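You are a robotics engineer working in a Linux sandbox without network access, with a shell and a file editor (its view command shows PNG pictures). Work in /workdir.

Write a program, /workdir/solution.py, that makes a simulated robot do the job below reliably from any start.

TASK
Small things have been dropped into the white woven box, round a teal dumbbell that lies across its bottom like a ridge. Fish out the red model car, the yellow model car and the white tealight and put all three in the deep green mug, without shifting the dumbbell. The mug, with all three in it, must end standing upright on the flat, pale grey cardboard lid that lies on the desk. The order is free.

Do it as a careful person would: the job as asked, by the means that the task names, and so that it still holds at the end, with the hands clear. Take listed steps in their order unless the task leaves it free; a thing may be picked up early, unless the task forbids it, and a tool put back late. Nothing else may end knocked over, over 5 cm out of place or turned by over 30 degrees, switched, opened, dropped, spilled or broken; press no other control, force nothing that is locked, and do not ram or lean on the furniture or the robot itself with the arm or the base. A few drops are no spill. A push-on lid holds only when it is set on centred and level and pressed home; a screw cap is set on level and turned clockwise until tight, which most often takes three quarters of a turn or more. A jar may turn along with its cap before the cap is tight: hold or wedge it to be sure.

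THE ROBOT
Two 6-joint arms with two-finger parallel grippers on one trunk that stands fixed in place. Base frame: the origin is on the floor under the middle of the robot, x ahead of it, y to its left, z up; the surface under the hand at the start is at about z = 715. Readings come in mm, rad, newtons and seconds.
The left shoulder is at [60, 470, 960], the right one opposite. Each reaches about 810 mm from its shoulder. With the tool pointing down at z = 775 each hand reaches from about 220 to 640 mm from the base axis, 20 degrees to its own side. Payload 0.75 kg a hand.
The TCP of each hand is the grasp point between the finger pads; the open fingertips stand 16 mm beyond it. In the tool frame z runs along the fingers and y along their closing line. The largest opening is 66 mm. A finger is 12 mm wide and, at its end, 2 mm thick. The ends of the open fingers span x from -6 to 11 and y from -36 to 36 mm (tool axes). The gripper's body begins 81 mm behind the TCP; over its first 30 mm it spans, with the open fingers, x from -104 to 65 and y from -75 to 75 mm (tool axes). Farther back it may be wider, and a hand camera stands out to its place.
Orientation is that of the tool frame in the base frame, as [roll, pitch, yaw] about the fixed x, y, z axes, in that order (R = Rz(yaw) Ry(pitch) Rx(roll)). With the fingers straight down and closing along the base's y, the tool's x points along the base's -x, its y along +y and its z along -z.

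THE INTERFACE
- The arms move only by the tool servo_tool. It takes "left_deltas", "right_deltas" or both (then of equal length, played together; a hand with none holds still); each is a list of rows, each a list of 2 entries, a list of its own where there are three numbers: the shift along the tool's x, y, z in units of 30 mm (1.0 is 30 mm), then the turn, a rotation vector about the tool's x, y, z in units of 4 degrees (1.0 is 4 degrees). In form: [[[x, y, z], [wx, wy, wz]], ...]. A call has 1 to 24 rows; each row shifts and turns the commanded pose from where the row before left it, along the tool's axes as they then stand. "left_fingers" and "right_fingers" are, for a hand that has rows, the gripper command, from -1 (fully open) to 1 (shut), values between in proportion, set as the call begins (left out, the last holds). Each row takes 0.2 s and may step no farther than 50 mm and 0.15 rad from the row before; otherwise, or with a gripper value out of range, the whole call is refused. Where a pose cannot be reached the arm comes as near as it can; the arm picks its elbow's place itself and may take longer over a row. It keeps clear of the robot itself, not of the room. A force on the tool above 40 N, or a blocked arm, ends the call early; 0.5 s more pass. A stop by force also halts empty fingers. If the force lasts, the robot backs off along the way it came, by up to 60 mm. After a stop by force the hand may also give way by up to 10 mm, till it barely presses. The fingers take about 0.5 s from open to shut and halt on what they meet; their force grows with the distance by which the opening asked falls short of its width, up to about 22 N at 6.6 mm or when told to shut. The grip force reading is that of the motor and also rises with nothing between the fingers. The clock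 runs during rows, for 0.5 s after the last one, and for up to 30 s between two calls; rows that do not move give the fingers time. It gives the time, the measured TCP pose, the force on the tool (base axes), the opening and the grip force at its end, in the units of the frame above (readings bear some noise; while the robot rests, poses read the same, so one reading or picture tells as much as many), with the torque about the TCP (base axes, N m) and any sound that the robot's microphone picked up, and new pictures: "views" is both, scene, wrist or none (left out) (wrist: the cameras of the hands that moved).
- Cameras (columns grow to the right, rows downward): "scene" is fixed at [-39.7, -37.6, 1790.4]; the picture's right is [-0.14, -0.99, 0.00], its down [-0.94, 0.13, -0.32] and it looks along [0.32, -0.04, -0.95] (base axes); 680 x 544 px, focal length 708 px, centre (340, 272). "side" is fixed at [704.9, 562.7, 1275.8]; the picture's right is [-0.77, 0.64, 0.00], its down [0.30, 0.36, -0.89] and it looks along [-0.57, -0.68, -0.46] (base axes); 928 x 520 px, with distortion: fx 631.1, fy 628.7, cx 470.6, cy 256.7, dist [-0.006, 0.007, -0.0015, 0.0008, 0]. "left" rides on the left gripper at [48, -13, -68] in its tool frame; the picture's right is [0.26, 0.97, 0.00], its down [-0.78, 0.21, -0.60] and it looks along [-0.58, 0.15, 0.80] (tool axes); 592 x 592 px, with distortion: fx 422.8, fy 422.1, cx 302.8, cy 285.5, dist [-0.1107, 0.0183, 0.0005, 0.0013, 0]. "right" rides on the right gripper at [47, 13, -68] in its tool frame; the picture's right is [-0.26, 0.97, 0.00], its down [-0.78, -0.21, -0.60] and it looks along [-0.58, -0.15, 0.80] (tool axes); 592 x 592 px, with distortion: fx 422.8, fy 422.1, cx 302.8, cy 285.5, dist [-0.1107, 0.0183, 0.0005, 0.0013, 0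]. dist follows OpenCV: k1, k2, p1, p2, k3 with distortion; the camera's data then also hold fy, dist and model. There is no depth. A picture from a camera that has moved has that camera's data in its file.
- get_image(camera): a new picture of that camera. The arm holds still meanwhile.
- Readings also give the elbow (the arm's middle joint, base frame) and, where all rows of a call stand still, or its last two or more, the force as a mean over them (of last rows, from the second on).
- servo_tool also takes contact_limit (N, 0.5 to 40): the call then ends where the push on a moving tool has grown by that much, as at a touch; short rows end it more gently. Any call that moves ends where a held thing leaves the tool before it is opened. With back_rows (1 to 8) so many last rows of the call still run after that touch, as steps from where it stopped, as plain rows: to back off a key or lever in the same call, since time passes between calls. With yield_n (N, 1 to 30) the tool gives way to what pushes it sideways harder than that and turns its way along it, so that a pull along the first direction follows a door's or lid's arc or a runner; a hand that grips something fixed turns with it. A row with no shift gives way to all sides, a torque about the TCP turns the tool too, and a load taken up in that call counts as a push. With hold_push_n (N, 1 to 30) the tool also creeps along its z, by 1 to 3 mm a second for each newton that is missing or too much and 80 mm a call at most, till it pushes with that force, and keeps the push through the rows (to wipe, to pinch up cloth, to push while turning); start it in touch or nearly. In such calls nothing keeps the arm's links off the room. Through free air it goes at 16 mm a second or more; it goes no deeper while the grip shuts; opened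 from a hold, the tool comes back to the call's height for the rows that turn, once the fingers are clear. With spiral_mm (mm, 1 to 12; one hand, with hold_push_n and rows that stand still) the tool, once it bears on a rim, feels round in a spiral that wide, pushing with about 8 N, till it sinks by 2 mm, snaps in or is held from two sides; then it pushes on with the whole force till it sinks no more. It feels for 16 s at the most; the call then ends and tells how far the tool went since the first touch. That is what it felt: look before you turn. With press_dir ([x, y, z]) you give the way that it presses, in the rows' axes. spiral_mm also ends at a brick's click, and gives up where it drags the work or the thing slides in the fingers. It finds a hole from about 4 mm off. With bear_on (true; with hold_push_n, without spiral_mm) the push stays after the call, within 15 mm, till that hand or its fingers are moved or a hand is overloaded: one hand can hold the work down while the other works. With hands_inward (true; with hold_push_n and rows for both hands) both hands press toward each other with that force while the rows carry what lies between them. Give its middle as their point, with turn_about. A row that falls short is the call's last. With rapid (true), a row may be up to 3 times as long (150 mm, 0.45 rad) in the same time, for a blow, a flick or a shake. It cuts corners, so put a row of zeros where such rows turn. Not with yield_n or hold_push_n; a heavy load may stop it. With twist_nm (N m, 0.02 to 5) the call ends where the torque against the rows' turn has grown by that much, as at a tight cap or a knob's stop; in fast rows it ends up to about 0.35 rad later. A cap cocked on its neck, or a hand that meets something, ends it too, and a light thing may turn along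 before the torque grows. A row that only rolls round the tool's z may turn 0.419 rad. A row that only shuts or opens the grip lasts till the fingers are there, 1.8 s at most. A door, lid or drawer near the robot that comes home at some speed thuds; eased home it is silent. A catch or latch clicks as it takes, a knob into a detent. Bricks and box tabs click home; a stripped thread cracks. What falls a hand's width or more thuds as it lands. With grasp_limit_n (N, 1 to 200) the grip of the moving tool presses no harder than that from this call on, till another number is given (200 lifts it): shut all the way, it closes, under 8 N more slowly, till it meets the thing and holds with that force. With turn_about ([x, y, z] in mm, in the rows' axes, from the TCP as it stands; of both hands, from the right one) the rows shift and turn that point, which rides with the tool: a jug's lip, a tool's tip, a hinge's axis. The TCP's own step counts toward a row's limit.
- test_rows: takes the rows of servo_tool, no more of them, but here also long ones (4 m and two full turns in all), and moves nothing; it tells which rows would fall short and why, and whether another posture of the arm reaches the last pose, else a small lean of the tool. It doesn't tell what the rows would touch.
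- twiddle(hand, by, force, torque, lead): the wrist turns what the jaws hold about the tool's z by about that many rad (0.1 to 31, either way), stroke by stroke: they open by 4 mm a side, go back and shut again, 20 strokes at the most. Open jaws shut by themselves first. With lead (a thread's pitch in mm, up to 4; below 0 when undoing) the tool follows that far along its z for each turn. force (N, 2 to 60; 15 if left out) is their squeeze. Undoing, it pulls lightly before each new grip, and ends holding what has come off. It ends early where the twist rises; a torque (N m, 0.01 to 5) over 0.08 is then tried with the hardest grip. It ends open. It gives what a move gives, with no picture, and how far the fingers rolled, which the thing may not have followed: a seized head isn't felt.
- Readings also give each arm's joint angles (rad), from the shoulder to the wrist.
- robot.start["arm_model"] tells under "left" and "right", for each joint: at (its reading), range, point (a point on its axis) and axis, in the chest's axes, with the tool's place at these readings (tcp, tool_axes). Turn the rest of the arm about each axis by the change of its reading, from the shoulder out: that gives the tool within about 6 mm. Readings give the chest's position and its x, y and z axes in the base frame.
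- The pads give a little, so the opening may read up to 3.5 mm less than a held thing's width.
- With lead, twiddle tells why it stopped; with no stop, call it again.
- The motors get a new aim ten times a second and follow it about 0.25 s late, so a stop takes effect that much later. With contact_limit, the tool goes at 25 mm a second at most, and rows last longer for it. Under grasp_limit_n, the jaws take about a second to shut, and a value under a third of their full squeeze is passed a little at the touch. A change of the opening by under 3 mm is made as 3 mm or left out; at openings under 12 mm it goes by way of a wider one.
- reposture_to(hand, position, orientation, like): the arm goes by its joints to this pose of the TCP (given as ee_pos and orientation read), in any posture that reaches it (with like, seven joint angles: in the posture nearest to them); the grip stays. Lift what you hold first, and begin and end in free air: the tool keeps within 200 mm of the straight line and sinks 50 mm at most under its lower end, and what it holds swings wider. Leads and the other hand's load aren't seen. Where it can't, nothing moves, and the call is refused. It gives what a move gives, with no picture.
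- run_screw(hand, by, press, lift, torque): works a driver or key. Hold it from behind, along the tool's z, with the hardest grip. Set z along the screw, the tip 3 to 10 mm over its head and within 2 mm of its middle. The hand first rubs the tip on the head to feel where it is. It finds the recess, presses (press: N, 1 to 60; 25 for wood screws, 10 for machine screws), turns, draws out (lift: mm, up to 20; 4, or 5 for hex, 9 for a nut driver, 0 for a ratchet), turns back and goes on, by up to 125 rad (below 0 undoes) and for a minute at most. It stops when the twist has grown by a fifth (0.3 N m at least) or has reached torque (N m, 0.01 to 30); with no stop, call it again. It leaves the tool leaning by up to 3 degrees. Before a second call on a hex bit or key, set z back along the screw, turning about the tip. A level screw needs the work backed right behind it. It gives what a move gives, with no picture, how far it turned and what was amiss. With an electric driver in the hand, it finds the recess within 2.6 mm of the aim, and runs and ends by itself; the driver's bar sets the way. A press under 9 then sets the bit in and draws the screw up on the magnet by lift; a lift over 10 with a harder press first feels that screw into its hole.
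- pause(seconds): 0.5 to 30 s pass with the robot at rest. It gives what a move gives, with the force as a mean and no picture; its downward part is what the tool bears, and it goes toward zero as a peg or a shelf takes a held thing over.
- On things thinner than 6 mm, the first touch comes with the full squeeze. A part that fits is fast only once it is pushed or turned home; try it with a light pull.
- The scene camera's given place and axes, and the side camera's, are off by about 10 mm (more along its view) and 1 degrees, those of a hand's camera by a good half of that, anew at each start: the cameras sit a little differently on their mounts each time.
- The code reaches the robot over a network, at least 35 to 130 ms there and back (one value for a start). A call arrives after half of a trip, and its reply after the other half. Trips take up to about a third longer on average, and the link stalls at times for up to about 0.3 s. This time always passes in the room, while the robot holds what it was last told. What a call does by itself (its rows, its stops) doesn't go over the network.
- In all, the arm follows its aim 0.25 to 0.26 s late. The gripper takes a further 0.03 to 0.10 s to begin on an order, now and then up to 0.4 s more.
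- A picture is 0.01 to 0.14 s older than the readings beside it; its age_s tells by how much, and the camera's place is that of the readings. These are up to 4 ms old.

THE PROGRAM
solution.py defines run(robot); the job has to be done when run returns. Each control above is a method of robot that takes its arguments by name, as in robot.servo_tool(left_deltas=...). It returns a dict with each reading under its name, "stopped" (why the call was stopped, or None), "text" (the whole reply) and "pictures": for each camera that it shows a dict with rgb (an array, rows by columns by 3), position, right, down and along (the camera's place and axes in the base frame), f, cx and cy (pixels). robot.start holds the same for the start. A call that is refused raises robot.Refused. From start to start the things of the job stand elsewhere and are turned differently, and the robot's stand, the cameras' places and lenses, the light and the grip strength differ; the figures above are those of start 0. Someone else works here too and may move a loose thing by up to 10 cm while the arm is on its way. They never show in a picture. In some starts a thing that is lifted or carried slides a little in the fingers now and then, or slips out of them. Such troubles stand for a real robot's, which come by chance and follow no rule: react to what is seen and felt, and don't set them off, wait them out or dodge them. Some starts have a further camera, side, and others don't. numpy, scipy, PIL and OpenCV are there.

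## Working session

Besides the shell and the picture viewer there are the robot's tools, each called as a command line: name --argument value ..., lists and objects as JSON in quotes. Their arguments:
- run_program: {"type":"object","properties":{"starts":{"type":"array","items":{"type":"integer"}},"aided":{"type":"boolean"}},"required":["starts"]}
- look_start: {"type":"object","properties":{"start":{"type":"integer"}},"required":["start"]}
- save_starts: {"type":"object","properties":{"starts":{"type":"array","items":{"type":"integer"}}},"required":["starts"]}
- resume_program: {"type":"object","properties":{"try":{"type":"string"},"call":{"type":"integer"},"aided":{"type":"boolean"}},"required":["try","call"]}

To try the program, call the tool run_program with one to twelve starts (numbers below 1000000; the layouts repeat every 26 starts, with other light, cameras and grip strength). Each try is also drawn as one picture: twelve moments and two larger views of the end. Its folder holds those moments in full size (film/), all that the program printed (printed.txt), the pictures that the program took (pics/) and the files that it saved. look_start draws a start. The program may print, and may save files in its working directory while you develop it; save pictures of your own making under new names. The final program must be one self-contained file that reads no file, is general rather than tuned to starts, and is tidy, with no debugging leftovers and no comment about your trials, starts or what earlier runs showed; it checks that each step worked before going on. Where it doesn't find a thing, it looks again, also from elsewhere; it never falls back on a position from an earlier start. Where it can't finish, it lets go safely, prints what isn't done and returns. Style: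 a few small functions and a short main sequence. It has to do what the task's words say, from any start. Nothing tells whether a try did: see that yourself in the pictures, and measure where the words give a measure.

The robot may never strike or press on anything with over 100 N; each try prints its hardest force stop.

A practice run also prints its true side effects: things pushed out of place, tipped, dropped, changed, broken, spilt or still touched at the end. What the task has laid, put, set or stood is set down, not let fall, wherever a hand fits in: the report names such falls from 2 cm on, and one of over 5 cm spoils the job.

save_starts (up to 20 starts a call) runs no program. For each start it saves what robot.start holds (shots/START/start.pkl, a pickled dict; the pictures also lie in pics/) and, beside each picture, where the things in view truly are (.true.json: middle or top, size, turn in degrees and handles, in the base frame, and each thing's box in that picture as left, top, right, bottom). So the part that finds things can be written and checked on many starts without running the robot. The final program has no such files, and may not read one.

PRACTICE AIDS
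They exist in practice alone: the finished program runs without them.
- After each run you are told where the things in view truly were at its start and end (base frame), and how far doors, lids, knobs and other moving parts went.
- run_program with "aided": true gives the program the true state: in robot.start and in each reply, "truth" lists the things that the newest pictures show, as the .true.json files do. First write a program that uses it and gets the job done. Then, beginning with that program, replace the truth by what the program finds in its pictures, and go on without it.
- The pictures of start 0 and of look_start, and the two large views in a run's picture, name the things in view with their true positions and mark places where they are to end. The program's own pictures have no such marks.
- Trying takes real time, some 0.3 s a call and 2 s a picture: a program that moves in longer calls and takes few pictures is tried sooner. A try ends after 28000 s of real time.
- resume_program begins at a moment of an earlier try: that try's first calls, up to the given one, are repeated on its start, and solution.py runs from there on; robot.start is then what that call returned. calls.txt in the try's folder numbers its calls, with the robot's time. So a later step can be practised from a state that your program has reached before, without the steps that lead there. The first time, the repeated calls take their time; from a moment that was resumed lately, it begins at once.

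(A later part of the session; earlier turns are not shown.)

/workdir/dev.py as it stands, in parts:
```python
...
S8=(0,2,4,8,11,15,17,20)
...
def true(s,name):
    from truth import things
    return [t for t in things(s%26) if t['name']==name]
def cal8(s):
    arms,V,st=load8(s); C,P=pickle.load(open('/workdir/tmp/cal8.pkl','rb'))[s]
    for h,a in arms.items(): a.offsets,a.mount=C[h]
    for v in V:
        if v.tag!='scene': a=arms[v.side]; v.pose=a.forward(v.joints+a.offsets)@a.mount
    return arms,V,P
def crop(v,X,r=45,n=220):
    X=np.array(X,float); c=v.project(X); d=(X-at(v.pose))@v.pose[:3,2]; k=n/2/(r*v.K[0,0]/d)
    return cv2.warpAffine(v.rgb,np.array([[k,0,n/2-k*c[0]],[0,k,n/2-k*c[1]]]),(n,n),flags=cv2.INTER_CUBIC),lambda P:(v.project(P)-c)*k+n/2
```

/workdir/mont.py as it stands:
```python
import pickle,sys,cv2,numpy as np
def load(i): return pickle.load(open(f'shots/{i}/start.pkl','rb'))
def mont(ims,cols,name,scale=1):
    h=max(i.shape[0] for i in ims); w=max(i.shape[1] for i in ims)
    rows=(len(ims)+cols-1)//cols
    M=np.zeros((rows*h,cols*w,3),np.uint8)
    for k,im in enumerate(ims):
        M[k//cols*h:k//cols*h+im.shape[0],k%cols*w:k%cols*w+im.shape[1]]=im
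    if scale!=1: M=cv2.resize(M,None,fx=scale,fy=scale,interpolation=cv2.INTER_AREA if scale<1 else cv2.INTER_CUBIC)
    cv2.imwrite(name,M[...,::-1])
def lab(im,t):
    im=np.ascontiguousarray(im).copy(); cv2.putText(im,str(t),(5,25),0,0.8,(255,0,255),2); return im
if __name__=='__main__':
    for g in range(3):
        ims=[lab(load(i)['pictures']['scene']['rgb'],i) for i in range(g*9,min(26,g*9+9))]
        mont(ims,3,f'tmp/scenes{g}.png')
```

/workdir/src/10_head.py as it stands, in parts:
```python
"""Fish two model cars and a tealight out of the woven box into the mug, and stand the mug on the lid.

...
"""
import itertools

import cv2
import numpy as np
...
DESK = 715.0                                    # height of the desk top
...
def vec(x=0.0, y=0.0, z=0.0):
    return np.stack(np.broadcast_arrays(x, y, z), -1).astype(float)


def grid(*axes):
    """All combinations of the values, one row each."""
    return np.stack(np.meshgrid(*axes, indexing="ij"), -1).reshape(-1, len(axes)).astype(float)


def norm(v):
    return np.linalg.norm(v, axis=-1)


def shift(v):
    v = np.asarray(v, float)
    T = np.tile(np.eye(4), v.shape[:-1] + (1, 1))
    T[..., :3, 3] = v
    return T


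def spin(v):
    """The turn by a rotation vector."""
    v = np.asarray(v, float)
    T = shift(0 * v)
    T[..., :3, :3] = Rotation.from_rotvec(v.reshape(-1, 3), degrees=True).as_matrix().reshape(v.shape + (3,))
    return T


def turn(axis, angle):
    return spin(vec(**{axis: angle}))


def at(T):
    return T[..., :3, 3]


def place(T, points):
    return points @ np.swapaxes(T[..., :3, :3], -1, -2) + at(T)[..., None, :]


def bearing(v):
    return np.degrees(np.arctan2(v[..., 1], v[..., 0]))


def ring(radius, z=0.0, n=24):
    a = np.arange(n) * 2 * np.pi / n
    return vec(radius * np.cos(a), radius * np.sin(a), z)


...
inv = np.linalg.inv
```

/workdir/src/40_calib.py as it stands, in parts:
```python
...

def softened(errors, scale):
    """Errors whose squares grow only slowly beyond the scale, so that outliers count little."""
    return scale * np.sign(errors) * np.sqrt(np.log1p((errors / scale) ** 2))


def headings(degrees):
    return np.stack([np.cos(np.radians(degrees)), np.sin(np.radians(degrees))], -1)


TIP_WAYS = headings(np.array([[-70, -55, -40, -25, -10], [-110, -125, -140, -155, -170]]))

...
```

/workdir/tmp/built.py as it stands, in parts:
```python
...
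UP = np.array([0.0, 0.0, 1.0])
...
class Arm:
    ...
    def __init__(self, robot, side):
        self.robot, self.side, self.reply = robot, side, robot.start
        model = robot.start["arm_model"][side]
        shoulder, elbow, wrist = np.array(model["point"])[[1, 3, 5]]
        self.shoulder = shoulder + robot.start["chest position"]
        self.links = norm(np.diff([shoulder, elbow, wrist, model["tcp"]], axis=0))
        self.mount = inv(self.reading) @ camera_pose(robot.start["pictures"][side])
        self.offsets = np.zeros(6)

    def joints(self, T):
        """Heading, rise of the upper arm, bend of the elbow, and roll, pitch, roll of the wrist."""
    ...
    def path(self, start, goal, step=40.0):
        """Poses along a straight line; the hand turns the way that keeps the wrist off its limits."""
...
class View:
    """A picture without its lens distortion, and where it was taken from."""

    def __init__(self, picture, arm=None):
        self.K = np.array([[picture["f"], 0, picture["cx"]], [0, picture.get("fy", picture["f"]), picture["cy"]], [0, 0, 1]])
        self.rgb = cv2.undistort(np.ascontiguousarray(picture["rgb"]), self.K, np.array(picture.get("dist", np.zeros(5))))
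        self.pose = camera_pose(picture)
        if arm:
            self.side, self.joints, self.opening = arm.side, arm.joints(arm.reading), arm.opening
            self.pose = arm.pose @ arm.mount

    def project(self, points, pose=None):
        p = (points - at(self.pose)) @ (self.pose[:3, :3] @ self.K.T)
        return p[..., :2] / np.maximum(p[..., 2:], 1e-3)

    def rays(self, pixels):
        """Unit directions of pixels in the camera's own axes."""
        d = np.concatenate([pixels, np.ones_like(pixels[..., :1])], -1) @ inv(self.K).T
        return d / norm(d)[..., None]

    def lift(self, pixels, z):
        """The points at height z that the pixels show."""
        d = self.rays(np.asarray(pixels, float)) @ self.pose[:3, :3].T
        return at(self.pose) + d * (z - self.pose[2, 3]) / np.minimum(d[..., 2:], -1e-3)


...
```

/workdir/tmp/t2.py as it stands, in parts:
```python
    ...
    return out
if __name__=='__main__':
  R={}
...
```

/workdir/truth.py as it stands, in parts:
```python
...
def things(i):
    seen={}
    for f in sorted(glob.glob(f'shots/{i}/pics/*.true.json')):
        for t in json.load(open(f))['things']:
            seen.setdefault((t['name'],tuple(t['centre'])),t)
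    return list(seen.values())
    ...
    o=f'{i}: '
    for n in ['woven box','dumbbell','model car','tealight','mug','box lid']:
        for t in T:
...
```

View /workdir/tmp/m.png

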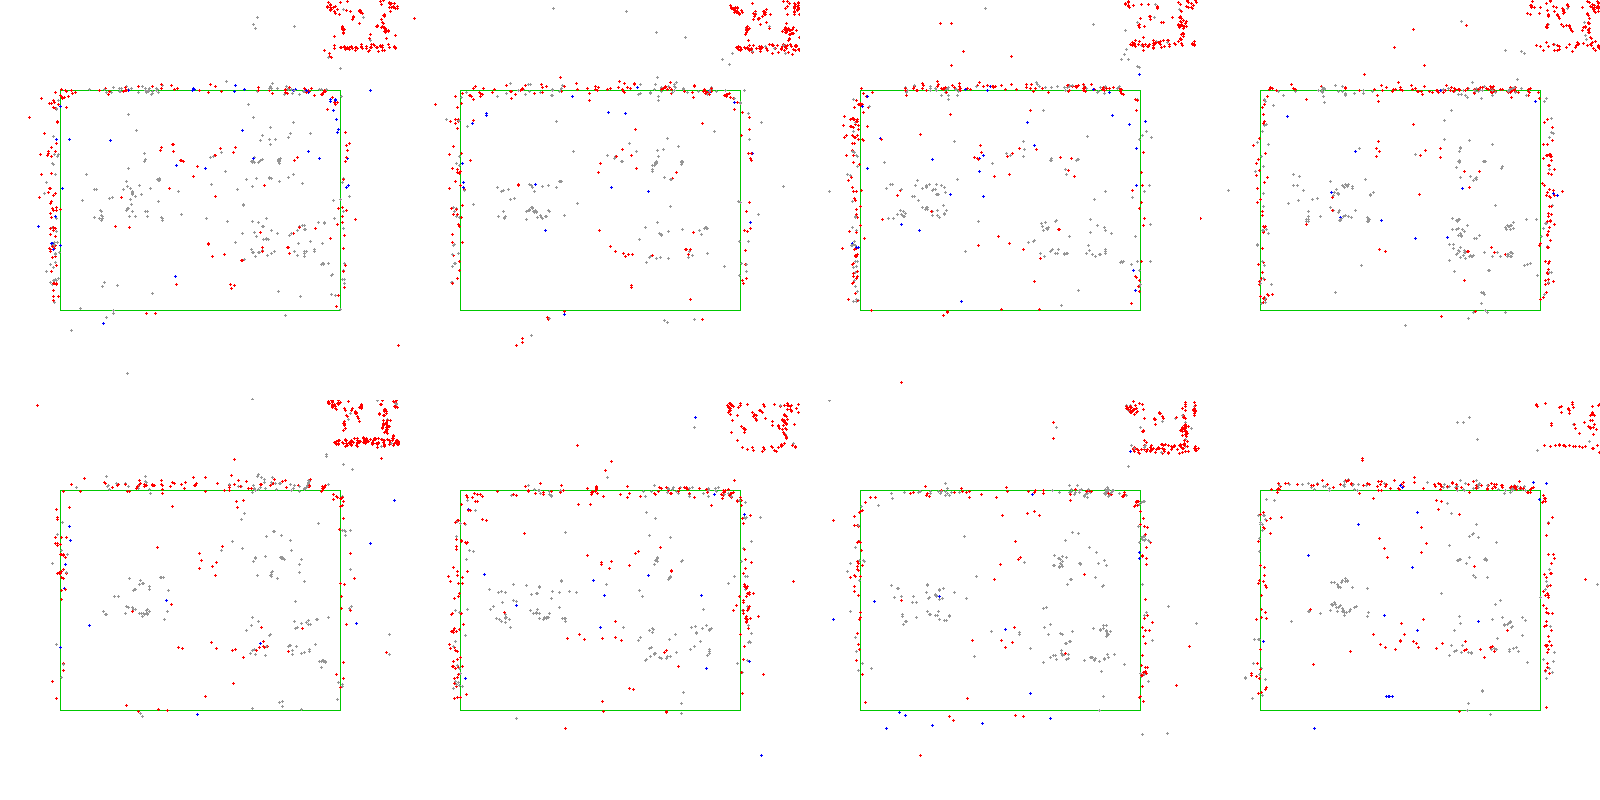

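```bash
cd /workdir; python - <<'EOF'
s=open('src/40_calib.py').read()
a=s.index('def headings'); b=s.index('TIP_WAYS =')
s=s[:a]+s[b:]
a=s.index('def softened'); b=s.index('TIP_WAYS =')
s=s[:a]+s[b:]
open('src/40_calib.py','w').write(s)
s=open('src/10_head.py').read()
s=s.replace("import itertools\n","import itertools\nfrom functools import cached_property\n")
s=s.replace('''def ring(radius, z=0.0, n=24):
    a = np.arange(n) * 2 * np.pi / n
    return vec(radius * np.cos(a), radius * np.sin(a), z)
''','''def headings(angles):
    return np.stack([np.cos(np.radians(angles)), np.sin(np.radians(angles))], -1)


def ring(radius, z=0.0, n=24):
    return vec(*radius * headings(np.arange(n) * 360 / n).T, z)


def softened(errors, scale):
    """Errors whose squares grow only slowly beyond the scale, so that outliers count little."""
    return scale * np.sign(errors) * np.sqrt(np.log1p((errors / scale) ** 2))
''')
open('src/10_head.py','w').write(s)
EOF
cat > src/15_shapes.py <<'EOF'


# ---------------------------------------------------------------- shapes
# A room is a dict of the poses of the things found so far. Each shape gives the distance from points in its own axes.

def block(*spans):
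    """Distance to a block, given as (coordinate, from, to) for each of its axes; negative inside."""
    out = [abs(value - (low + high) / 2) - (high - low) / 2 for value, low, high in spans]
    return np.sqrt(sum(np.maximum(o, 0) ** 2 for o in out)) + np.minimum(np.max(out, 0), 0)


def box_plan(x, y):
    """Distance outward from the inner face of the box's walls."""
    return block((x, -90, 90), (y, -120, 120)) - 20


def car_shape(x, y, z):
    return np.min([block((x, -31, 31), (y, -14, 14), (z, -6, 6)), block((abs(x), 0, 19), (y, -12, 12), (z, 0, 16)),
                   block((np.hypot(abs(x) - 19, z + 4), -6, 6), (y, -15.5, 15.5))], 0)


def dumbbell_shape(x, y, z):
    hexagon = np.maximum(abs(z), 0.866 * abs(y) + 0.5 * abs(z))
    return np.minimum(block((abs(x), 51, 94), (hexagon, -33, 33)), block((x, -60, 60), (np.hypot(y, z), -16, 16)))


def mug_shape(x, y, z):
    return np.minimum(block((np.hypot(x, y), 34, 39), (z, -95, 0)), block((x, 39, 77), (y, -7, 7), (z, -80, -8)))


SHAPES = {
    "stand": lambda x, y, z: block((x, -300, 190), (y, -650, 650), (z, 780, 835)),
    "box": lambda x, y, z: block((box_plan(x, y), 0, 12), (z, 0, 135)),
    "dumbbell": dumbbell_shape,
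    "mug": mug_shape,
    "red car": car_shape,
    "yellow car": car_shape,
    "tealight": lambda x, y, z: block((np.hypot(x, y), -19, 19), (z, -8.5, 8.5)),
}
BULKY = ("stand", "box", "dumbbell", "mug")


def local(T, points):
    return np.moveaxis((points - at(T)) @ T[:3, :3], -1, 0)


def gap(room, points, names=BULKY):
    """Distance from the points to the nearest of the named things."""
    return np.min([SHAPES[name](*local(room[name], points)) for name in names if name in room], 0)


def in_box(room, points):
    return box_plan(*local(room["box"], points)[:2]) < 5


def ground(room, points):
    """Height of what lies under the points: the box's bottom, the lid or the desk."""
    height = DESK + 8.0 * in_box(room, points) if "box" in room else np.full(points.shape[:-1], DESK)
    if "lid" in room:
        x, y, _ = local(room["lid"], points)
        height = height + 13.0 * ((abs(x) < 86) & (abs(y) < 101))
    return height


def finger(side, opening, heights):
    """Corners of a finger's cross-sections at these heights over its tip, in the tool's axes."""
    h, across, outer = grid(heights, (-1, 1), (0, 1)).T
    thickness = np.minimum(2 + 0.42 * h, 24)
    return vec(2.7 + across * np.minimum(5.5 + 0.34 * h, 28), side * (opening / 2 + 0.04 * h + outer * thickness), 16.5 - h)
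EOF
cat > src/30_view.py <<'EOF'


# ---------------------------------------------------------------- pictures

COLOURS = {"red car": (-14, 13, 0.33), "yellow car": (34, 58, 0.45), "dumbbell": (155, 190, 0.28), "mug": (75, 145, 0.2)}


def camera_pose(picture):
    T = shift(picture["position"])
    T[:3, :3] = Rotation.from_matrix(np.array([picture[k] for k in ("right", "down", "along")]).T).as_matrix()
    return T


class View:
    """A picture without its lens distortion, and where it was taken from."""

    def __init__(self, picture, arm=None):
        self.K = np.array([[picture["f"], 0, picture["cx"]], [0, picture.get("fy", picture["f"]), picture["cy"]], [0, 0, 1]])
        self.rgb = cv2.undistort(np.ascontiguousarray(picture["rgb"]), self.K, np.array(picture.get("dist", np.zeros(5))))
        self.pose, self.arm = camera_pose(picture), arm
        if arm:
            self.side, self.joints, self.opening = arm.side, arm.joints(arm.reading), arm.opening
            self.pose = arm.pose @ arm.mount

    def project(self, points):
        p = (points - at(self.pose)) @ (self.pose[:3, :3] @ self.K.T)
        return p[..., :2] / np.maximum(p[..., 2:], 1.0)

    def scale(self, points):
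        """Pixels to the mm at the points."""
        return self.K[0, 0] / np.maximum((points - at(self.pose)) @ self.pose[:3, 2], 20)

    def rays(self, pixels):
        """Unit directions of pixels in the camera's own axes."""
        d = np.concatenate([pixels, np.ones_like(pixels[..., :1])], -1) @ inv(self.K).T
        return d / norm(d)[..., None]

    def lift(self, pixels, z):
        """The points at height z that the pixels show."""
        d = self.rays(np.asarray(pixels, float)) @ self.pose[:3, :3].T
        return at(self.pose) + d * (z - self.pose[2, 3]) / np.minimum(d[..., 2:], -1e-3)

    def sample(self, image, pixels):
        column, row = (np.clip(pixels[..., k] + 0.5, 0, image.shape[1 - k] - 1).astype(int) for k in (0, 1))
        return image[row, column]

    @cached_property
    def clear(self):
        """The part of the picture that is neither its border nor a finger."""
        image = np.zeros(self.rgb.shape[:2], np.uint8)
        image[3:-3, 3:-3] = 1
        for side in (-1, 1) if self.arm else ():
            corners = self.project(place(self.pose @ inv(self.arm.mount), finger(side, self.opening, (0, 50, 62))))
            cv2.fillConvexPoly(image, cv2.convexHull(np.clip(corners, -9000, 9000).astype(np.int32)), 0)
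        return cv2.erode(image, np.ones((5, 5))) > 0

    def shows(self, room, points, skip=None):
        """Whether the points are in the picture with nothing bulky in front of them."""
        return self.sample(self.clear, self.project(points)) & in_sight(room, points, at(self.pose), skip)

    @cached_property
    def hsv(self):
        """Hue, saturation and brightness, once the colour cast is taken out."""
        rgb = cv2.GaussianBlur(self.rgb.astype(np.float32), (0, 0), 0.7)
        dim = rgb.min(2)
        white = np.median(rgb[dim >= np.percentile(dim, 70)], 0)
        return np.moveaxis(cv2.cvtColor(rgb / white, cv2.COLOR_RGB2HSV), -1, 0)

    def patches(self, name):
        """The pixels of each patch that has a thing's colour, largest first."""
        low, high, vivid = COLOURS[name]
        hue, saturation, value = self.hsv
        mask = (((hue - low) % 360 < high - low) & (saturation > vivid) & (saturation * value > 0.06)).astype(np.uint8)
        _, labels = cv2.connectedComponents(cv2.dilate(mask, np.ones((3, 3))))
        counts = np.bincount(labels[mask > 0], minlength=1)
        return [np.argwhere((labels == k) & (mask > 0))[:, ::-1].astype(float) for k in np.argsort(-counts)[:30] if counts[k] > 15]

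    @cached_property
    def edges(self):
        """The way across the edge at each pixel, as a doubled angle; of length 1 at any edge that is clear of the grain."""
        image = cv2.GaussianBlur(np.log(self.rgb.astype(np.float32).sum(2) + 60), (0, 0), 0.8)
        slope = cv2.Scharr(image, -1, 1, 0) + 1j * cv2.Scharr(image, -1, 0, 1)
        field = slope ** 2 / (abs(slope) ** 2 + (3 * np.percentile(abs(slope[self.clear]), 30)) ** 2 + 0.01)
        return np.dstack([field.real, field.imag]) * self.clear[..., None]


def in_sight(room, points, eyes, skip=None):
    """Whether nothing bulky stands between the points and the eyes."""
    way = eyes - points
    steps = np.arange(8.0, 200, 6).reshape((-1,) + (1,) * way.ndim)
    line = points + way * np.minimum(steps / norm(way)[..., None], 1)
    return gap(room, line, [name for name in BULKY if name != skip]).min(0) > 1.5
EOF
cat > src/50_find.py <<'EOF'


# ---------------------------------------------------------------- finding coloured things by their silhouettes

WAYS = headings(np.arange(0, 360, 15))
ROUNDING = 3.0                                  # a solid is the hull of its corners, grown by this much
SOLIDS = {
    "red car": grid((-28, 28), (-11, 11), (-3, 3)),
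    "yellow car": grid((-28, 28), (-11, 11), (-3, 3)),
    "dumbbell": np.concatenate([place(turn("x", 90) @ turn("y", 90), ring(33, x, 6)) for x in (-89, 89)]),
    "mug": np.concatenate([ring(36, -3), ring(36, -92), vec((66, 74, 70), 0, (-20, -38, -60))]),
}


def silhouettes(views, room, name, centre):
    """For each view of the thing's colour round a point: how far it reaches each way, and if it may go on unseen."""
    seen, size = [], norm(SOLIDS[name]).max()
    for view in views:
        middle, radius = view.project(centre), (size + 12) * view.scale(centre)
        parts = [p for p in view.patches(name) if np.median(norm(p - middle)) < radius * 0.9 and norm(p - middle).max() < 1.6 * radius]
        if parts:
            pixels = np.concatenate([p for p in parts if len(p) > len(parts[0]) / 40])
            ends = pixels[(pixels @ WAYS.T).argmax(0)]
            beyond = place(view.pose, view.rays(ends + 3 * WAYS) * norm(centre - at(view.pose)))
            seen.append((view, (ends * WAYS).sum(1), view.shows(room, beyond, name)))
    return seen


def fit_solid(seen, name, starts, spread, axes=np.eye(4)):
    """The pose near one of the starts that fits the silhouettes best, and the share of their outlines that it fits.
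    spread tells how far it may well be shifted along and turned about the axes."""
    def pose(x, start):
        pivot = shift(at(start) - at(axes)) @ axes
        return pivot @ shift(x[:3]) @ spin(x[3:]) @ inv(pivot) @ start

    def misses(T):
        corners, out = place(T, SOLIDS[name]), []
        for view, reach, free in seen:
            miss = (view.project(corners) @ WAYS.T + ROUNDING * view.scale(corners)[:, None]).max(0) - reach
            out.append(np.where(free, miss, np.minimum(miss, 0)) / (1 + 0.5 * view.scale(at(T))))
        return np.concatenate(out)

    def errors(x, start, scale):
        return np.concatenate([softened(misses(pose(x, start)), scale), 2 * x / spread])

    fits = []
    for start in sorted(starts, key=lambda T: norm(errors(np.zeros(6), T, 4)))[:4]:
        fit = least_squares(errors, np.zeros(6), args=(start, 4), max_nfev=12)
        fit = least_squares(errors, fit.x, args=(start, 1), max_nfev=20)
        fits.append((fit.cost, pose(fit.x, start)))
    best = min(fits, key=lambda fit: fit[0])[1]
    free = np.concatenate([free for _, _, free in seen])
    return best, (abs(misses(best))[free] < 2).sum() / (free.sum() + 4)
EOF
sed -i 's/v.rgb=cv2.imdecode(d\[.rgb.\],1); return v/v.rgb=cv2.imdecode(d["rgb"],1); v.arm=None; return v/; s/a=arms\[v.side\]; v.pose/v.arm=a=arms[v.side]; v.pose/' dev.py
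cat > tmp/t6.py <<'EOF'
import sys; sys.path.insert(0,'.')
from dev import *
def tpose(t,dz=0): return shift(np.array(t['centre'])+[0,0,dz])@turn('z',t['yaw'])
def truth_room(s):
    r={'stand':np.eye(4),'box':shift(np.r_[true(s,'woven box')[0]['centre'][:2],715]),'dumbbell':tpose(true(s,'dumbbell')[0] if true(s,'dumbbell')[0]['centre'][2]>750 else [t for t in true(s,'dumbbell') if t['centre'][2]>750][0])}
    r['mug']=tpose(true(s,'mug')[0],48)@shift([-19,0,0]); r['lid']=tpose(true(s,'box lid')[0],.5)
    c=sorted(true(s,'model car'),key=lambda t:t['centre'][1]); r['red car']=tpose(c[0],-5); r['yellow car']=tpose(c[1],-5); r['tealight']=tpose(true(s,'tealight')[0],.5)
    return r
def err(T,T0,sym=180):
    d=inv(T0)@T; return np.r_[at(T)-at(T0),(bearing(d[:3,0])+sym/2)%sym-sym/2]
if __name__=='__main__':
  ims=[]
  for s in S8:
    arms,V,P=cal8(s); room=truth_room(s); o=f'{s}'; t=time.time()
    for name,side in (('dumbbell','left'),('red car','left'),('yellow car','left'),('mug','left'),('mug','right')):
        W=[v for v in V if v.tag!='scene' and v.side==side]
        seen=silhouettes(W,room,name,at(room[name])); T,q=fit_solid(seen,name,[room[name]],np.array([50,50,20,.5,.5,50]))
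        o+=f' | {name[:3]} {err(T,room[name])} {len(seen)} {q:.2f}'
        if s in(4,8) and name=='mug':
          for v,reach,free in seen[:8]:
            im,f=crop(v,at(T)-[0,0,40],90)
            for p in v.patches('mug'):
                for u in f(v.lift(p,700)).round().astype(int): cv2.circle(im,tuple(u),0,(255,0,255),-1)
            for p in f(place(T,SOLIDS[name])): cv2.circle(im,tuple(p.round().astype(int)),1,(0,0,255),-1)
            ims.append(im)
    print(o,'%.0fs'%(time.time()-t))
  mont(ims,8,'tmp/m.png')
EOF
python tmp/t6.py
```

```text
0 | dum [-1.3  1.8  3.3 -0. ] 11 0.95 | red [-1.6  0.3 -0.2  0.6] 11 0.89 | yel [-0.9  2.4 -2.4  0.5] 10 0.73 | mug [ 2.  -2.8  1.3 -1.8] 5 0.54 | mug [-3.3  1.7  4.9 -0.4] 13 0.59 2s
2 | dum [-2.3 -0.4  0.2 -0.6] 11 0.97 | red [-3.7 -1.3 -2.5 -0.1] 11 0.88 | yel [-1.2  0.1 -4.9 -0.3] 10 0.77 | mug [-4.4  0.6 -7.7  0.6] 7 0.27 | mug [-5.3 -1.1  2.7 -0.7] 14 0.54 2s
4 | dum [0.  1.9 0.  0.4] 11 0.97 | red [ 0.5  1.1 -3.   0.7] 10 0.85 | yel [-0.5  2.2 -3.6  0.3] 10 0.76 | mug [ 0.7 -2.9 -6.2  1. ] 5 0.58 | mug [ 0.3 -0.   0.8  0.1] 13 0.38 2s
8 | dum [-1.5 -4.4 -0.5  0.1] 11 0.97 | red [-1.3 -5.6 -4.3  0.3] 11 0.81 | yel [-1.5 -3.9 -5.   1.1] 11 0.75 | mug [-1.3 -9.7 -5.9 -0.2] 6 0.55 | mug [-2.3 -1.3  1.3 -0.2] 13 0.52 2s
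11 | dum [ 1.3 -0.7 -0.8  0.4] 11 0.95 | red [ 1.8 -2.4 -3.8  0.6] 11 0.88 | yel [ 0.8 -0.4 -4.9  0.3] 10 0.78 | mug [ 0.3 -1.6 -5.4 -0.6] 5 0.47 | mug [ 1.3 -1.8  0.7  1.2] 12 0.37 2s
15 | dum [-1.6 -1.6 -2.9  0.7] 11 0.95 | red [-1.1 -2.9 -5.6  0.3] 12 0.81 | yel [-2.2 -1.2 -7.7  0.7] 10 0.76 | mug [  2.3  -6.6 -15.4  -1.1] 7 0.46 | mug [-1.6  0.8  1.2 -0.7] 12 0.67 2s
17 | dum [-4.8 -0.3 -1.9  0.5] 11 0.98 | red [-4.7 -1.2 -4.5  1.2] 11 0.82 | yel [-5.3 -0.5 -5.9  1. ] 11 0.77 | mug [-0.8 -3.3 -5.7  0.5] 7 0.60 | mug [-3.7  2.1  0.6 -1.7] 14 0.45 2s
20 | dum [ 2.4 -4.  -0.5 -1. ] 11 0.95 | red [ 0.8 -4.7 -3.1 -0.8] 11 0.88 | yel [ 3.8 -3.8 -5.1 -1.2] 10 0.75 | mug [  1.3  14.4   9.9 -10.2] 8 0.19 | mug [-0.5 -4.7  2.2 -1.1] 13 0.50 2s
```

View /workdir/tmp/m.png

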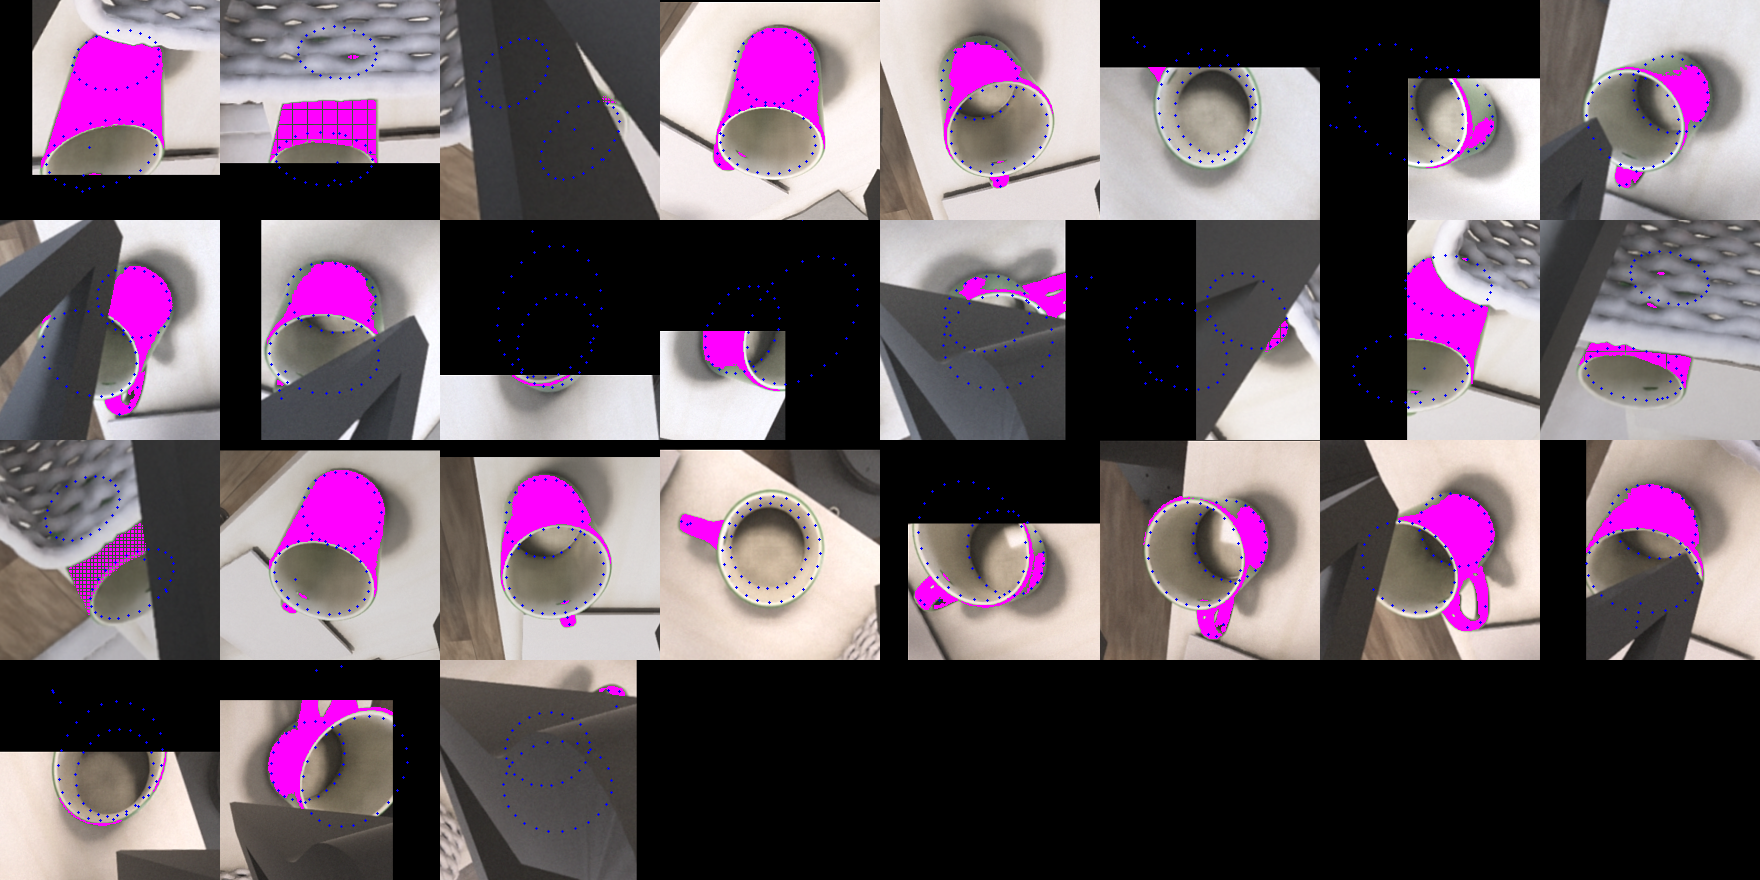

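```bash
cd /workdir; cat > src/55_outline.py <<'EOF'


# ---------------------------------------------------------------- finding pale things by their edges

def edge_loop(loop, face):
    """A level loop of edges: their middles, their directions, and the normals of the two faces that meet there."""
    along = np.roll(loop, -1, 0) - loop
    middle, along = loop + along / 2, along / norm(along)[:, None]
    return np.stack([middle, along, np.cross(along, UP), np.broadcast_to(face * UP, loop.shape)])


def rectangle(x, y, z, n=10):
    corners = vec((x, -x, -x, x, x), (y, y, -y, -y, y), z)
    return np.concatenate([np.linspace(a, b, n, endpoint=False) for a, b in zip(corners, corners[1:])])


OUTLINES = {
    "tealight": np.concatenate([edge_loop(ring(19, 8.5), 1), edge_loop(ring(19, -8.5), -1)], 1),
    "mug": np.concatenate([edge_loop(ring(39, -1.5), 1), edge_loop(ring(36.5, 0), 1), edge_loop(ring(34, -1.5), 1)], 1),
    "lid": np.concatenate([edge_loop(rectangle(86, 101, 0), 1), edge_loop(rectangle(86, 101, -13), -1)], 1),
}


def outline_score(views, room, name, poses, blur):
    """How well the edges in the views follow the thing's outline at each pose: from about 0 by chance up to 1."""
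    middle, along, side, face = OUTLINES[name]
    total, count = np.zeros(len(poses)), np.zeros(len(poses))
    for view in views:
        size = view.rgb.shape[1::-1]
        k = np.flatnonzero((abs(view.project(at(poses)) / size - 0.5) < 0.6).all(1))
        if name == "tealight":
            k = k[view.shows(room, at(poses[k]) + 9 * UP)]
        if len(k):
            field = cv2.GaussianBlur(view.edges, (0, 0), max(0.5, blur * np.median(view.scale(at(poses[k])))))
            pixels = view.project(place(poses[k], middle))
            du, dv = np.moveaxis(view.project(place(poses[k], middle + along)) - pixels, -1, 0)
            eye = np.einsum("nji,nj->ni", poses[k, :3, :3], at(view.pose) - at(poses[k]))
            facing = (eye @ side.T > (middle * side).sum(1)) | (eye @ face.T > (middle * face).sum(1))
            shown = facing & view.sample(view.clear, pixels)
            cos, sin = np.moveaxis(view.sample(field, pixels), -1, 0)
            total[k] += (shown * (cos * (dv * dv - du * du) - sin * 2 * du * dv) / (du * du + dv * dv + 1e-9)).sum(1)
            count[k] += shown.sum(1)
    return total / (count + 0.15 * len(middle) * len(views) ** 0.5)


def find_outline(views, room, name, poses, step, yaw_step=0.0, z_share=0.5):
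    """Starts from poses that lie a step apart and closes in on the best. Returns it with its score."""
    for keep in (60, 20, 6, 3, 1, 1):
        score = np.concatenate([outline_score(views, room, name, poses[k:k + 20000], 0.4 * step) for k in range(0, len(poses), 20000)])
        best = poses[np.argsort(-score)[:keep]]
        step, yaw_step = step * 0.55, yaw_step * 0.55
        moves = np.unique(grid(*[(-1, 0, 1)] * 4) * (step, step, step * z_share, yaw_step), axis=0)
        poses = (shift(at(best)[:, None] + moves[:, :3]) @ turn("z", moves[:, 3]) @ shift(-at(best))[:, None] @ best[:, None]).reshape(-1, 4, 4)
    return best[0], score.max()
EOF
cat > tmp/t7.py <<'EOF'
import sys; sys.path.insert(0,'.'); sys.path.insert(0,'tmp')
from t6 import *
for s in S8:
    arms,V,P=cal8(s); room=truth_room(s); o=f'{s}'; t=time.time()
    L=[v for v in V if v.tag=='cal' and v.side=='left']; R=[v for v in V if v.tag!='scene' and v.side=='right']
    g=grid(np.arange(-92,93,3.),np.arange(-122,123,3.),[16.5]); poses=room['box']@shift(g)
    for W in (L,L[1:2],L[4:5]):
        T,q=find_outline(W,room,'tealight',poses,3,z_share=.5*(len(W)>1)); o+=f' | tea {err(T,room["tealight"])[:3]} {q:.2f}'
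    o+=' %.0fs'%(time.time()-t);t=time.time()
    poses=shift(at(room['mug'])+grid(np.arange(-40,41,3.),np.arange(-40,41,3.),[0]))
    for W in ([v for v in V if v.tag=='mug'],R):
        T,q=find_outline(W,room,'mug',poses,3); o+=f' | mug {err(T,room["mug"])[:3]} {q:.2f}'
    o+=' %.0fs'%(time.time()-t);t=time.time()
    g=grid(np.arange(230,560,8.),np.arange(-520,-60,8.),[728],np.arange(0,180,6.)); poses=shift(g[:,:3])@turn('z',g[:,3])
    T,q=find_outline([v for v in V if v.tag=='desk'],room,'lid',poses,8,6,.2); o+=f' | lid {err(T,room["lid"])} {q:.2f}'
    print(o,'%.0fs'%(time.time()-t))
EOF
python tmp/t7.py
```

```text
0 | tea [-0.7  1.6 -1.4] 0.60 | tea [-1.4  1.8  0. ] 0.49 | tea [-1.9  1.9  0. ] 0.48 1s | mug [0.5 0.3 1.6] 0.75 | mug [-3.3  2.6  1.5] 0.72 1s | lid [-1.5  2.   7.2 -0.1] 0.71 3s
2 | tea [-3.9 -0.6 -1.5] 0.51 | tea [-4.9 -1.2  0. ] 0.40 | tea [-4.6 -2.8  0. ] 0.42 1s | mug [-4.2 -0.5 -0.1] 0.78 | mug [-4.   0.1 -0.1] 0.67 1s | lid [-4.2  0.3  4.6 -0.7] 0.57 3s
4 | tea [ 0.7  2.2 -0.9] 0.52 | tea [0.5 2.3 0. ] 0.44 | tea [-0.4  2.1  0. ] 0.45 1s | mug [-0.9  5.1  1. ] 0.77 | mug [ 1.6  2.9 -1.7] 0.67 1s | lid [ 2.   3.   4.6 -0.2] 0.63 3s
8 | tea [-1.6 -4.9 -1.7] 0.52 | tea [-2.6 -4.7  0. ] 0.45 | tea [-3.4 -5.3  0. ] 0.39 1s | mug [-1.9 -4.1 -1.2] 0.77 | mug [-0.1 -0.5 -1.7] 0.67 1s | lid [-4.7 -0.4  4.7 -0.1] 0.55 4s
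11 | tea [ 1.  -0.3 -1.3] 0.53 | tea [ 0.5 -0.9  0. ] 0.42 | tea [-1.  -0.9  0. ] 0.44 1s | mug [-2.8  3.7 -1.5] 0.80 | mug [ 4.6 -1.9 -0.4] 0.68 1s | lid [ 2.8 -0.6  5.   0. ] 0.55 3s
15 | tea [-1.2 -1.1 -1.6] 0.50 | tea [-2.1 -1.7  0. ] 0.40 | tea [-6.5 -0.9  0. ] 0.43 1s | mug [-3.3  3.5 -1.7] 0.76 | mug [ 0.2 -0.3 -1.3] 0.71 1s | lid [-2.2  0.6  4.6  0.1] 0.66 4s
17 | tea [-5.   0.4 -1.7] 0.47 | tea [-7.4  0.6  0. ] 0.42 | tea [-7.5 -0.2  0. ] 0.47 1s | mug [-1.9  2.2 -1.7] 0.75 | mug [-1.9  2.9 -1. ] 0.69 1s | lid [-2.6 -1.4  7.4  0.3] 0.64 3s
20 | tea [ 0.2 -3.8 -1.6] 0.46 | tea [-1.4 -3.2  0. ] 0.40 | tea [-34.6 161.3   0. ] 0.39 1s | mug [ 1.1 -1.4  1.7] 0.77 | mug [ 0.1 -4.7 -0.9] 0.69 1s | lid [-4.6 -4.3  4.7 -1.2] 0.66 4s
```

```bash
cd /workdir; cat > tmp/t8.py <<'EOF'
import sys; sys.path.insert(0,'.'); sys.path.insert(0,'tmp')
from t6 import *
rs=np.arange(16,21.1,.5); zs=np.arange(-11,11.1,1); acc=np.zeros((2,len(zs),len(rs))); ims=[]
for s in (0,4,8,17,20):
    arms,V,P=cal8(s); room=truth_room(s)
    L=[v for v in V if v.tag=='cal' and v.side=='left']
    T,q=find_outline(L,room,'tealight',room['tealight']@shift(grid(np.arange(-9,10,3.),np.arange(-9,10,3.),[0])),3); T[2,3]=731.5
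    keep=OUTLINES['tealight']
    for j,r in enumerate(rs):
        for k,f in enumerate((1,-1)):
            OUTLINES['tealight']=edge_loop(ring(r,0),f); acc[k,:,j]+=outline_score(L,room,'tealight',T@shift(vec(z=zs)),0)/5
    OUTLINES['tealight']=keep
    for v in (L[1],L[4]):
        ims.append(crop(v,at(T),60)[0]); e=v.edges; ang=(np.degrees(np.arctan2(e[...,1],e[...,0]))%360).astype(np.float32)
        v.rgb=(255*cv2.cvtColor(np.dstack([ang,0*ang+1,norm(e).astype(np.float32)]),cv2.COLOR_HSV2RGB)).astype(np.uint8); ims.append(crop(v,at(T),60)[0])
print(rs); 
for z,a in zip(zs,acc[0]):
    if z>3: print(z,(a*100).astype(int))
for z,a in zip(zs,acc[1]):
    if z<-4: print(z,(a*100).astype(int))
mont(ims,8,'tmp/m.png')
EOF
python tmp/t8.py
```

```text
[16.  16.5 17.  17.5 18.  18.5 19.  19.5 20.  20.5 21. ]
4.0 [20 28 38 48 56 57 55 49 42 39 35]
5.0 [21 31 42 52 58 58 54 49 43 37 32]
6.0 [24 33 43 52 58 57 54 50 43 35 30]
7.0 [27 35 43 50 53 55 55 49 41 33 27]
8.0 [28 35 41 46 49 53 52 46 38 31 26]
9.0 [28 33 38 43 47 49 46 40 35 30 25]
10.0 [28 32 36 41 42 42 40 35 31 28 25]
11.0 [27 31 34 37 37 37 35 32 29 26 23]
-11.0 [32 34 34 36 37 37 36 34 34 36 39]
-10.0 [34 34 36 36 37 37 37 34 33 34 37]
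-9.0 [35 36 36 37 38 38 37 36 33 32 36]
-8.0 [38 37 37 38 38 38 37 35 34 33 33]
-7.0 [38 39 39 39 39 40 37 37 33 33 33]
-6.0 [39 40 41 41 40 39 39 37 35 33 33]
-5.0 [38 40 42 42 41 40 39 38 35 33 33]
```

View /workdir/tmp/m.png

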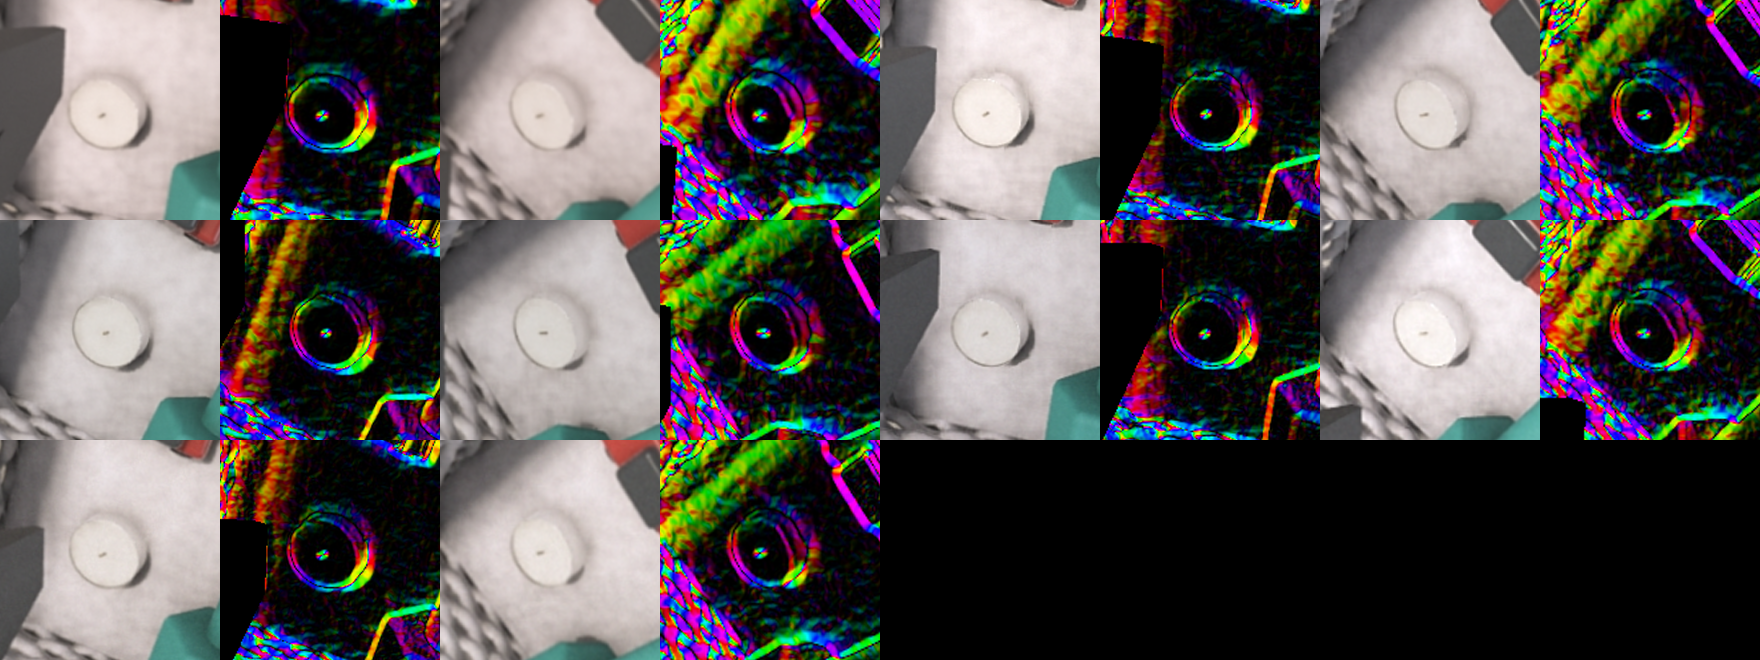

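```bash
cd /workdir; cat > tmp/t9.py <<'EOF'
import sys; sys.path.insert(0,'.'); sys.path.insert(0,'tmp')
from t6 import *
D=[(truth_room(s),[v for v in cal8(s)[1] if v.tag=='cal' and v.side=='left']) for s in (0,4,8,15,17,20)]
for name,th in (('red car',.33),('red car',.27),('yellow car',.45),('yellow car',.35)):
    COLOURS[name]=COLOURS[name][:2]+(th,)
    SE=[silhouettes(W,room,name,at(room[name])) for room,W in D]
    def res(x):
        out=[]
        for k,((room,W),seen) in enumerate(zip(D,SE)):
            y=x[4+4*k:8+4*k]; T=shift(y[:3])@room[name]@turn('z',y[3]); c=place(T,grid((-x[0],x[0]),(-x[1],x[1]),(-x[2],x[2])))
            for v,reach,free in seen:
                m=(v.project(c)@WAYS.T+x[3]*v.scale(c)[:,None]).max(0)-reach; out.append((m/v.scale(at(T)))[free])
        return np.concatenate(out)
    r=least_squares(res,np.r_[28,11,3,3,np.zeros(24)],loss='cauchy',f_scale=.7); print(name,th,r.x[:4],'z',r.x[6::4],'mad %.2f'%np.median(abs(r.fun)),(abs(r.fun)>2).mean())
EOF
python tmp/t9.py; python -c "
import pickle
from mont import *
log=pickle.load(open('runs/007_start15/log.pkl','rb')); print([l['tag'] for l in log])
mont([l['pic']['rgb'] for l in log[1:18]],6,'tmp/m.png',.5)"
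```

```text
red car 0.33 [26.5  9.6  0.3  4.1] z [ 3.5  1.  -0.5 -2.  -0.9  0.5] mad 0.30 0.028951486697965573
red car 0.27 [26.3  9.3  0.7  4.7] z [ 3.2  0.6 -1.  -2.2 -1.3  0.1] mad 0.32 0.0234192037470726
yellow car 0.45 [26.2  9.4 -0.3  4. ] z [ 2.3  0.6 -0.7 -3.  -1.4 -0.7] mad 0.30 0.00989345509893455
yellow car 0.35 [26.1  9.3 -0.6  4.6] z [ 2.1  0.2 -1.  -3.2 -1.9 -0.9] mad 0.27 0.006870229007633588
['', '', '', 'held', 'held', 'in', '', '', '', 'held', 'held', 'in', '', '', '', 'held', 'held', 'in', 'wall', 'wall']
```

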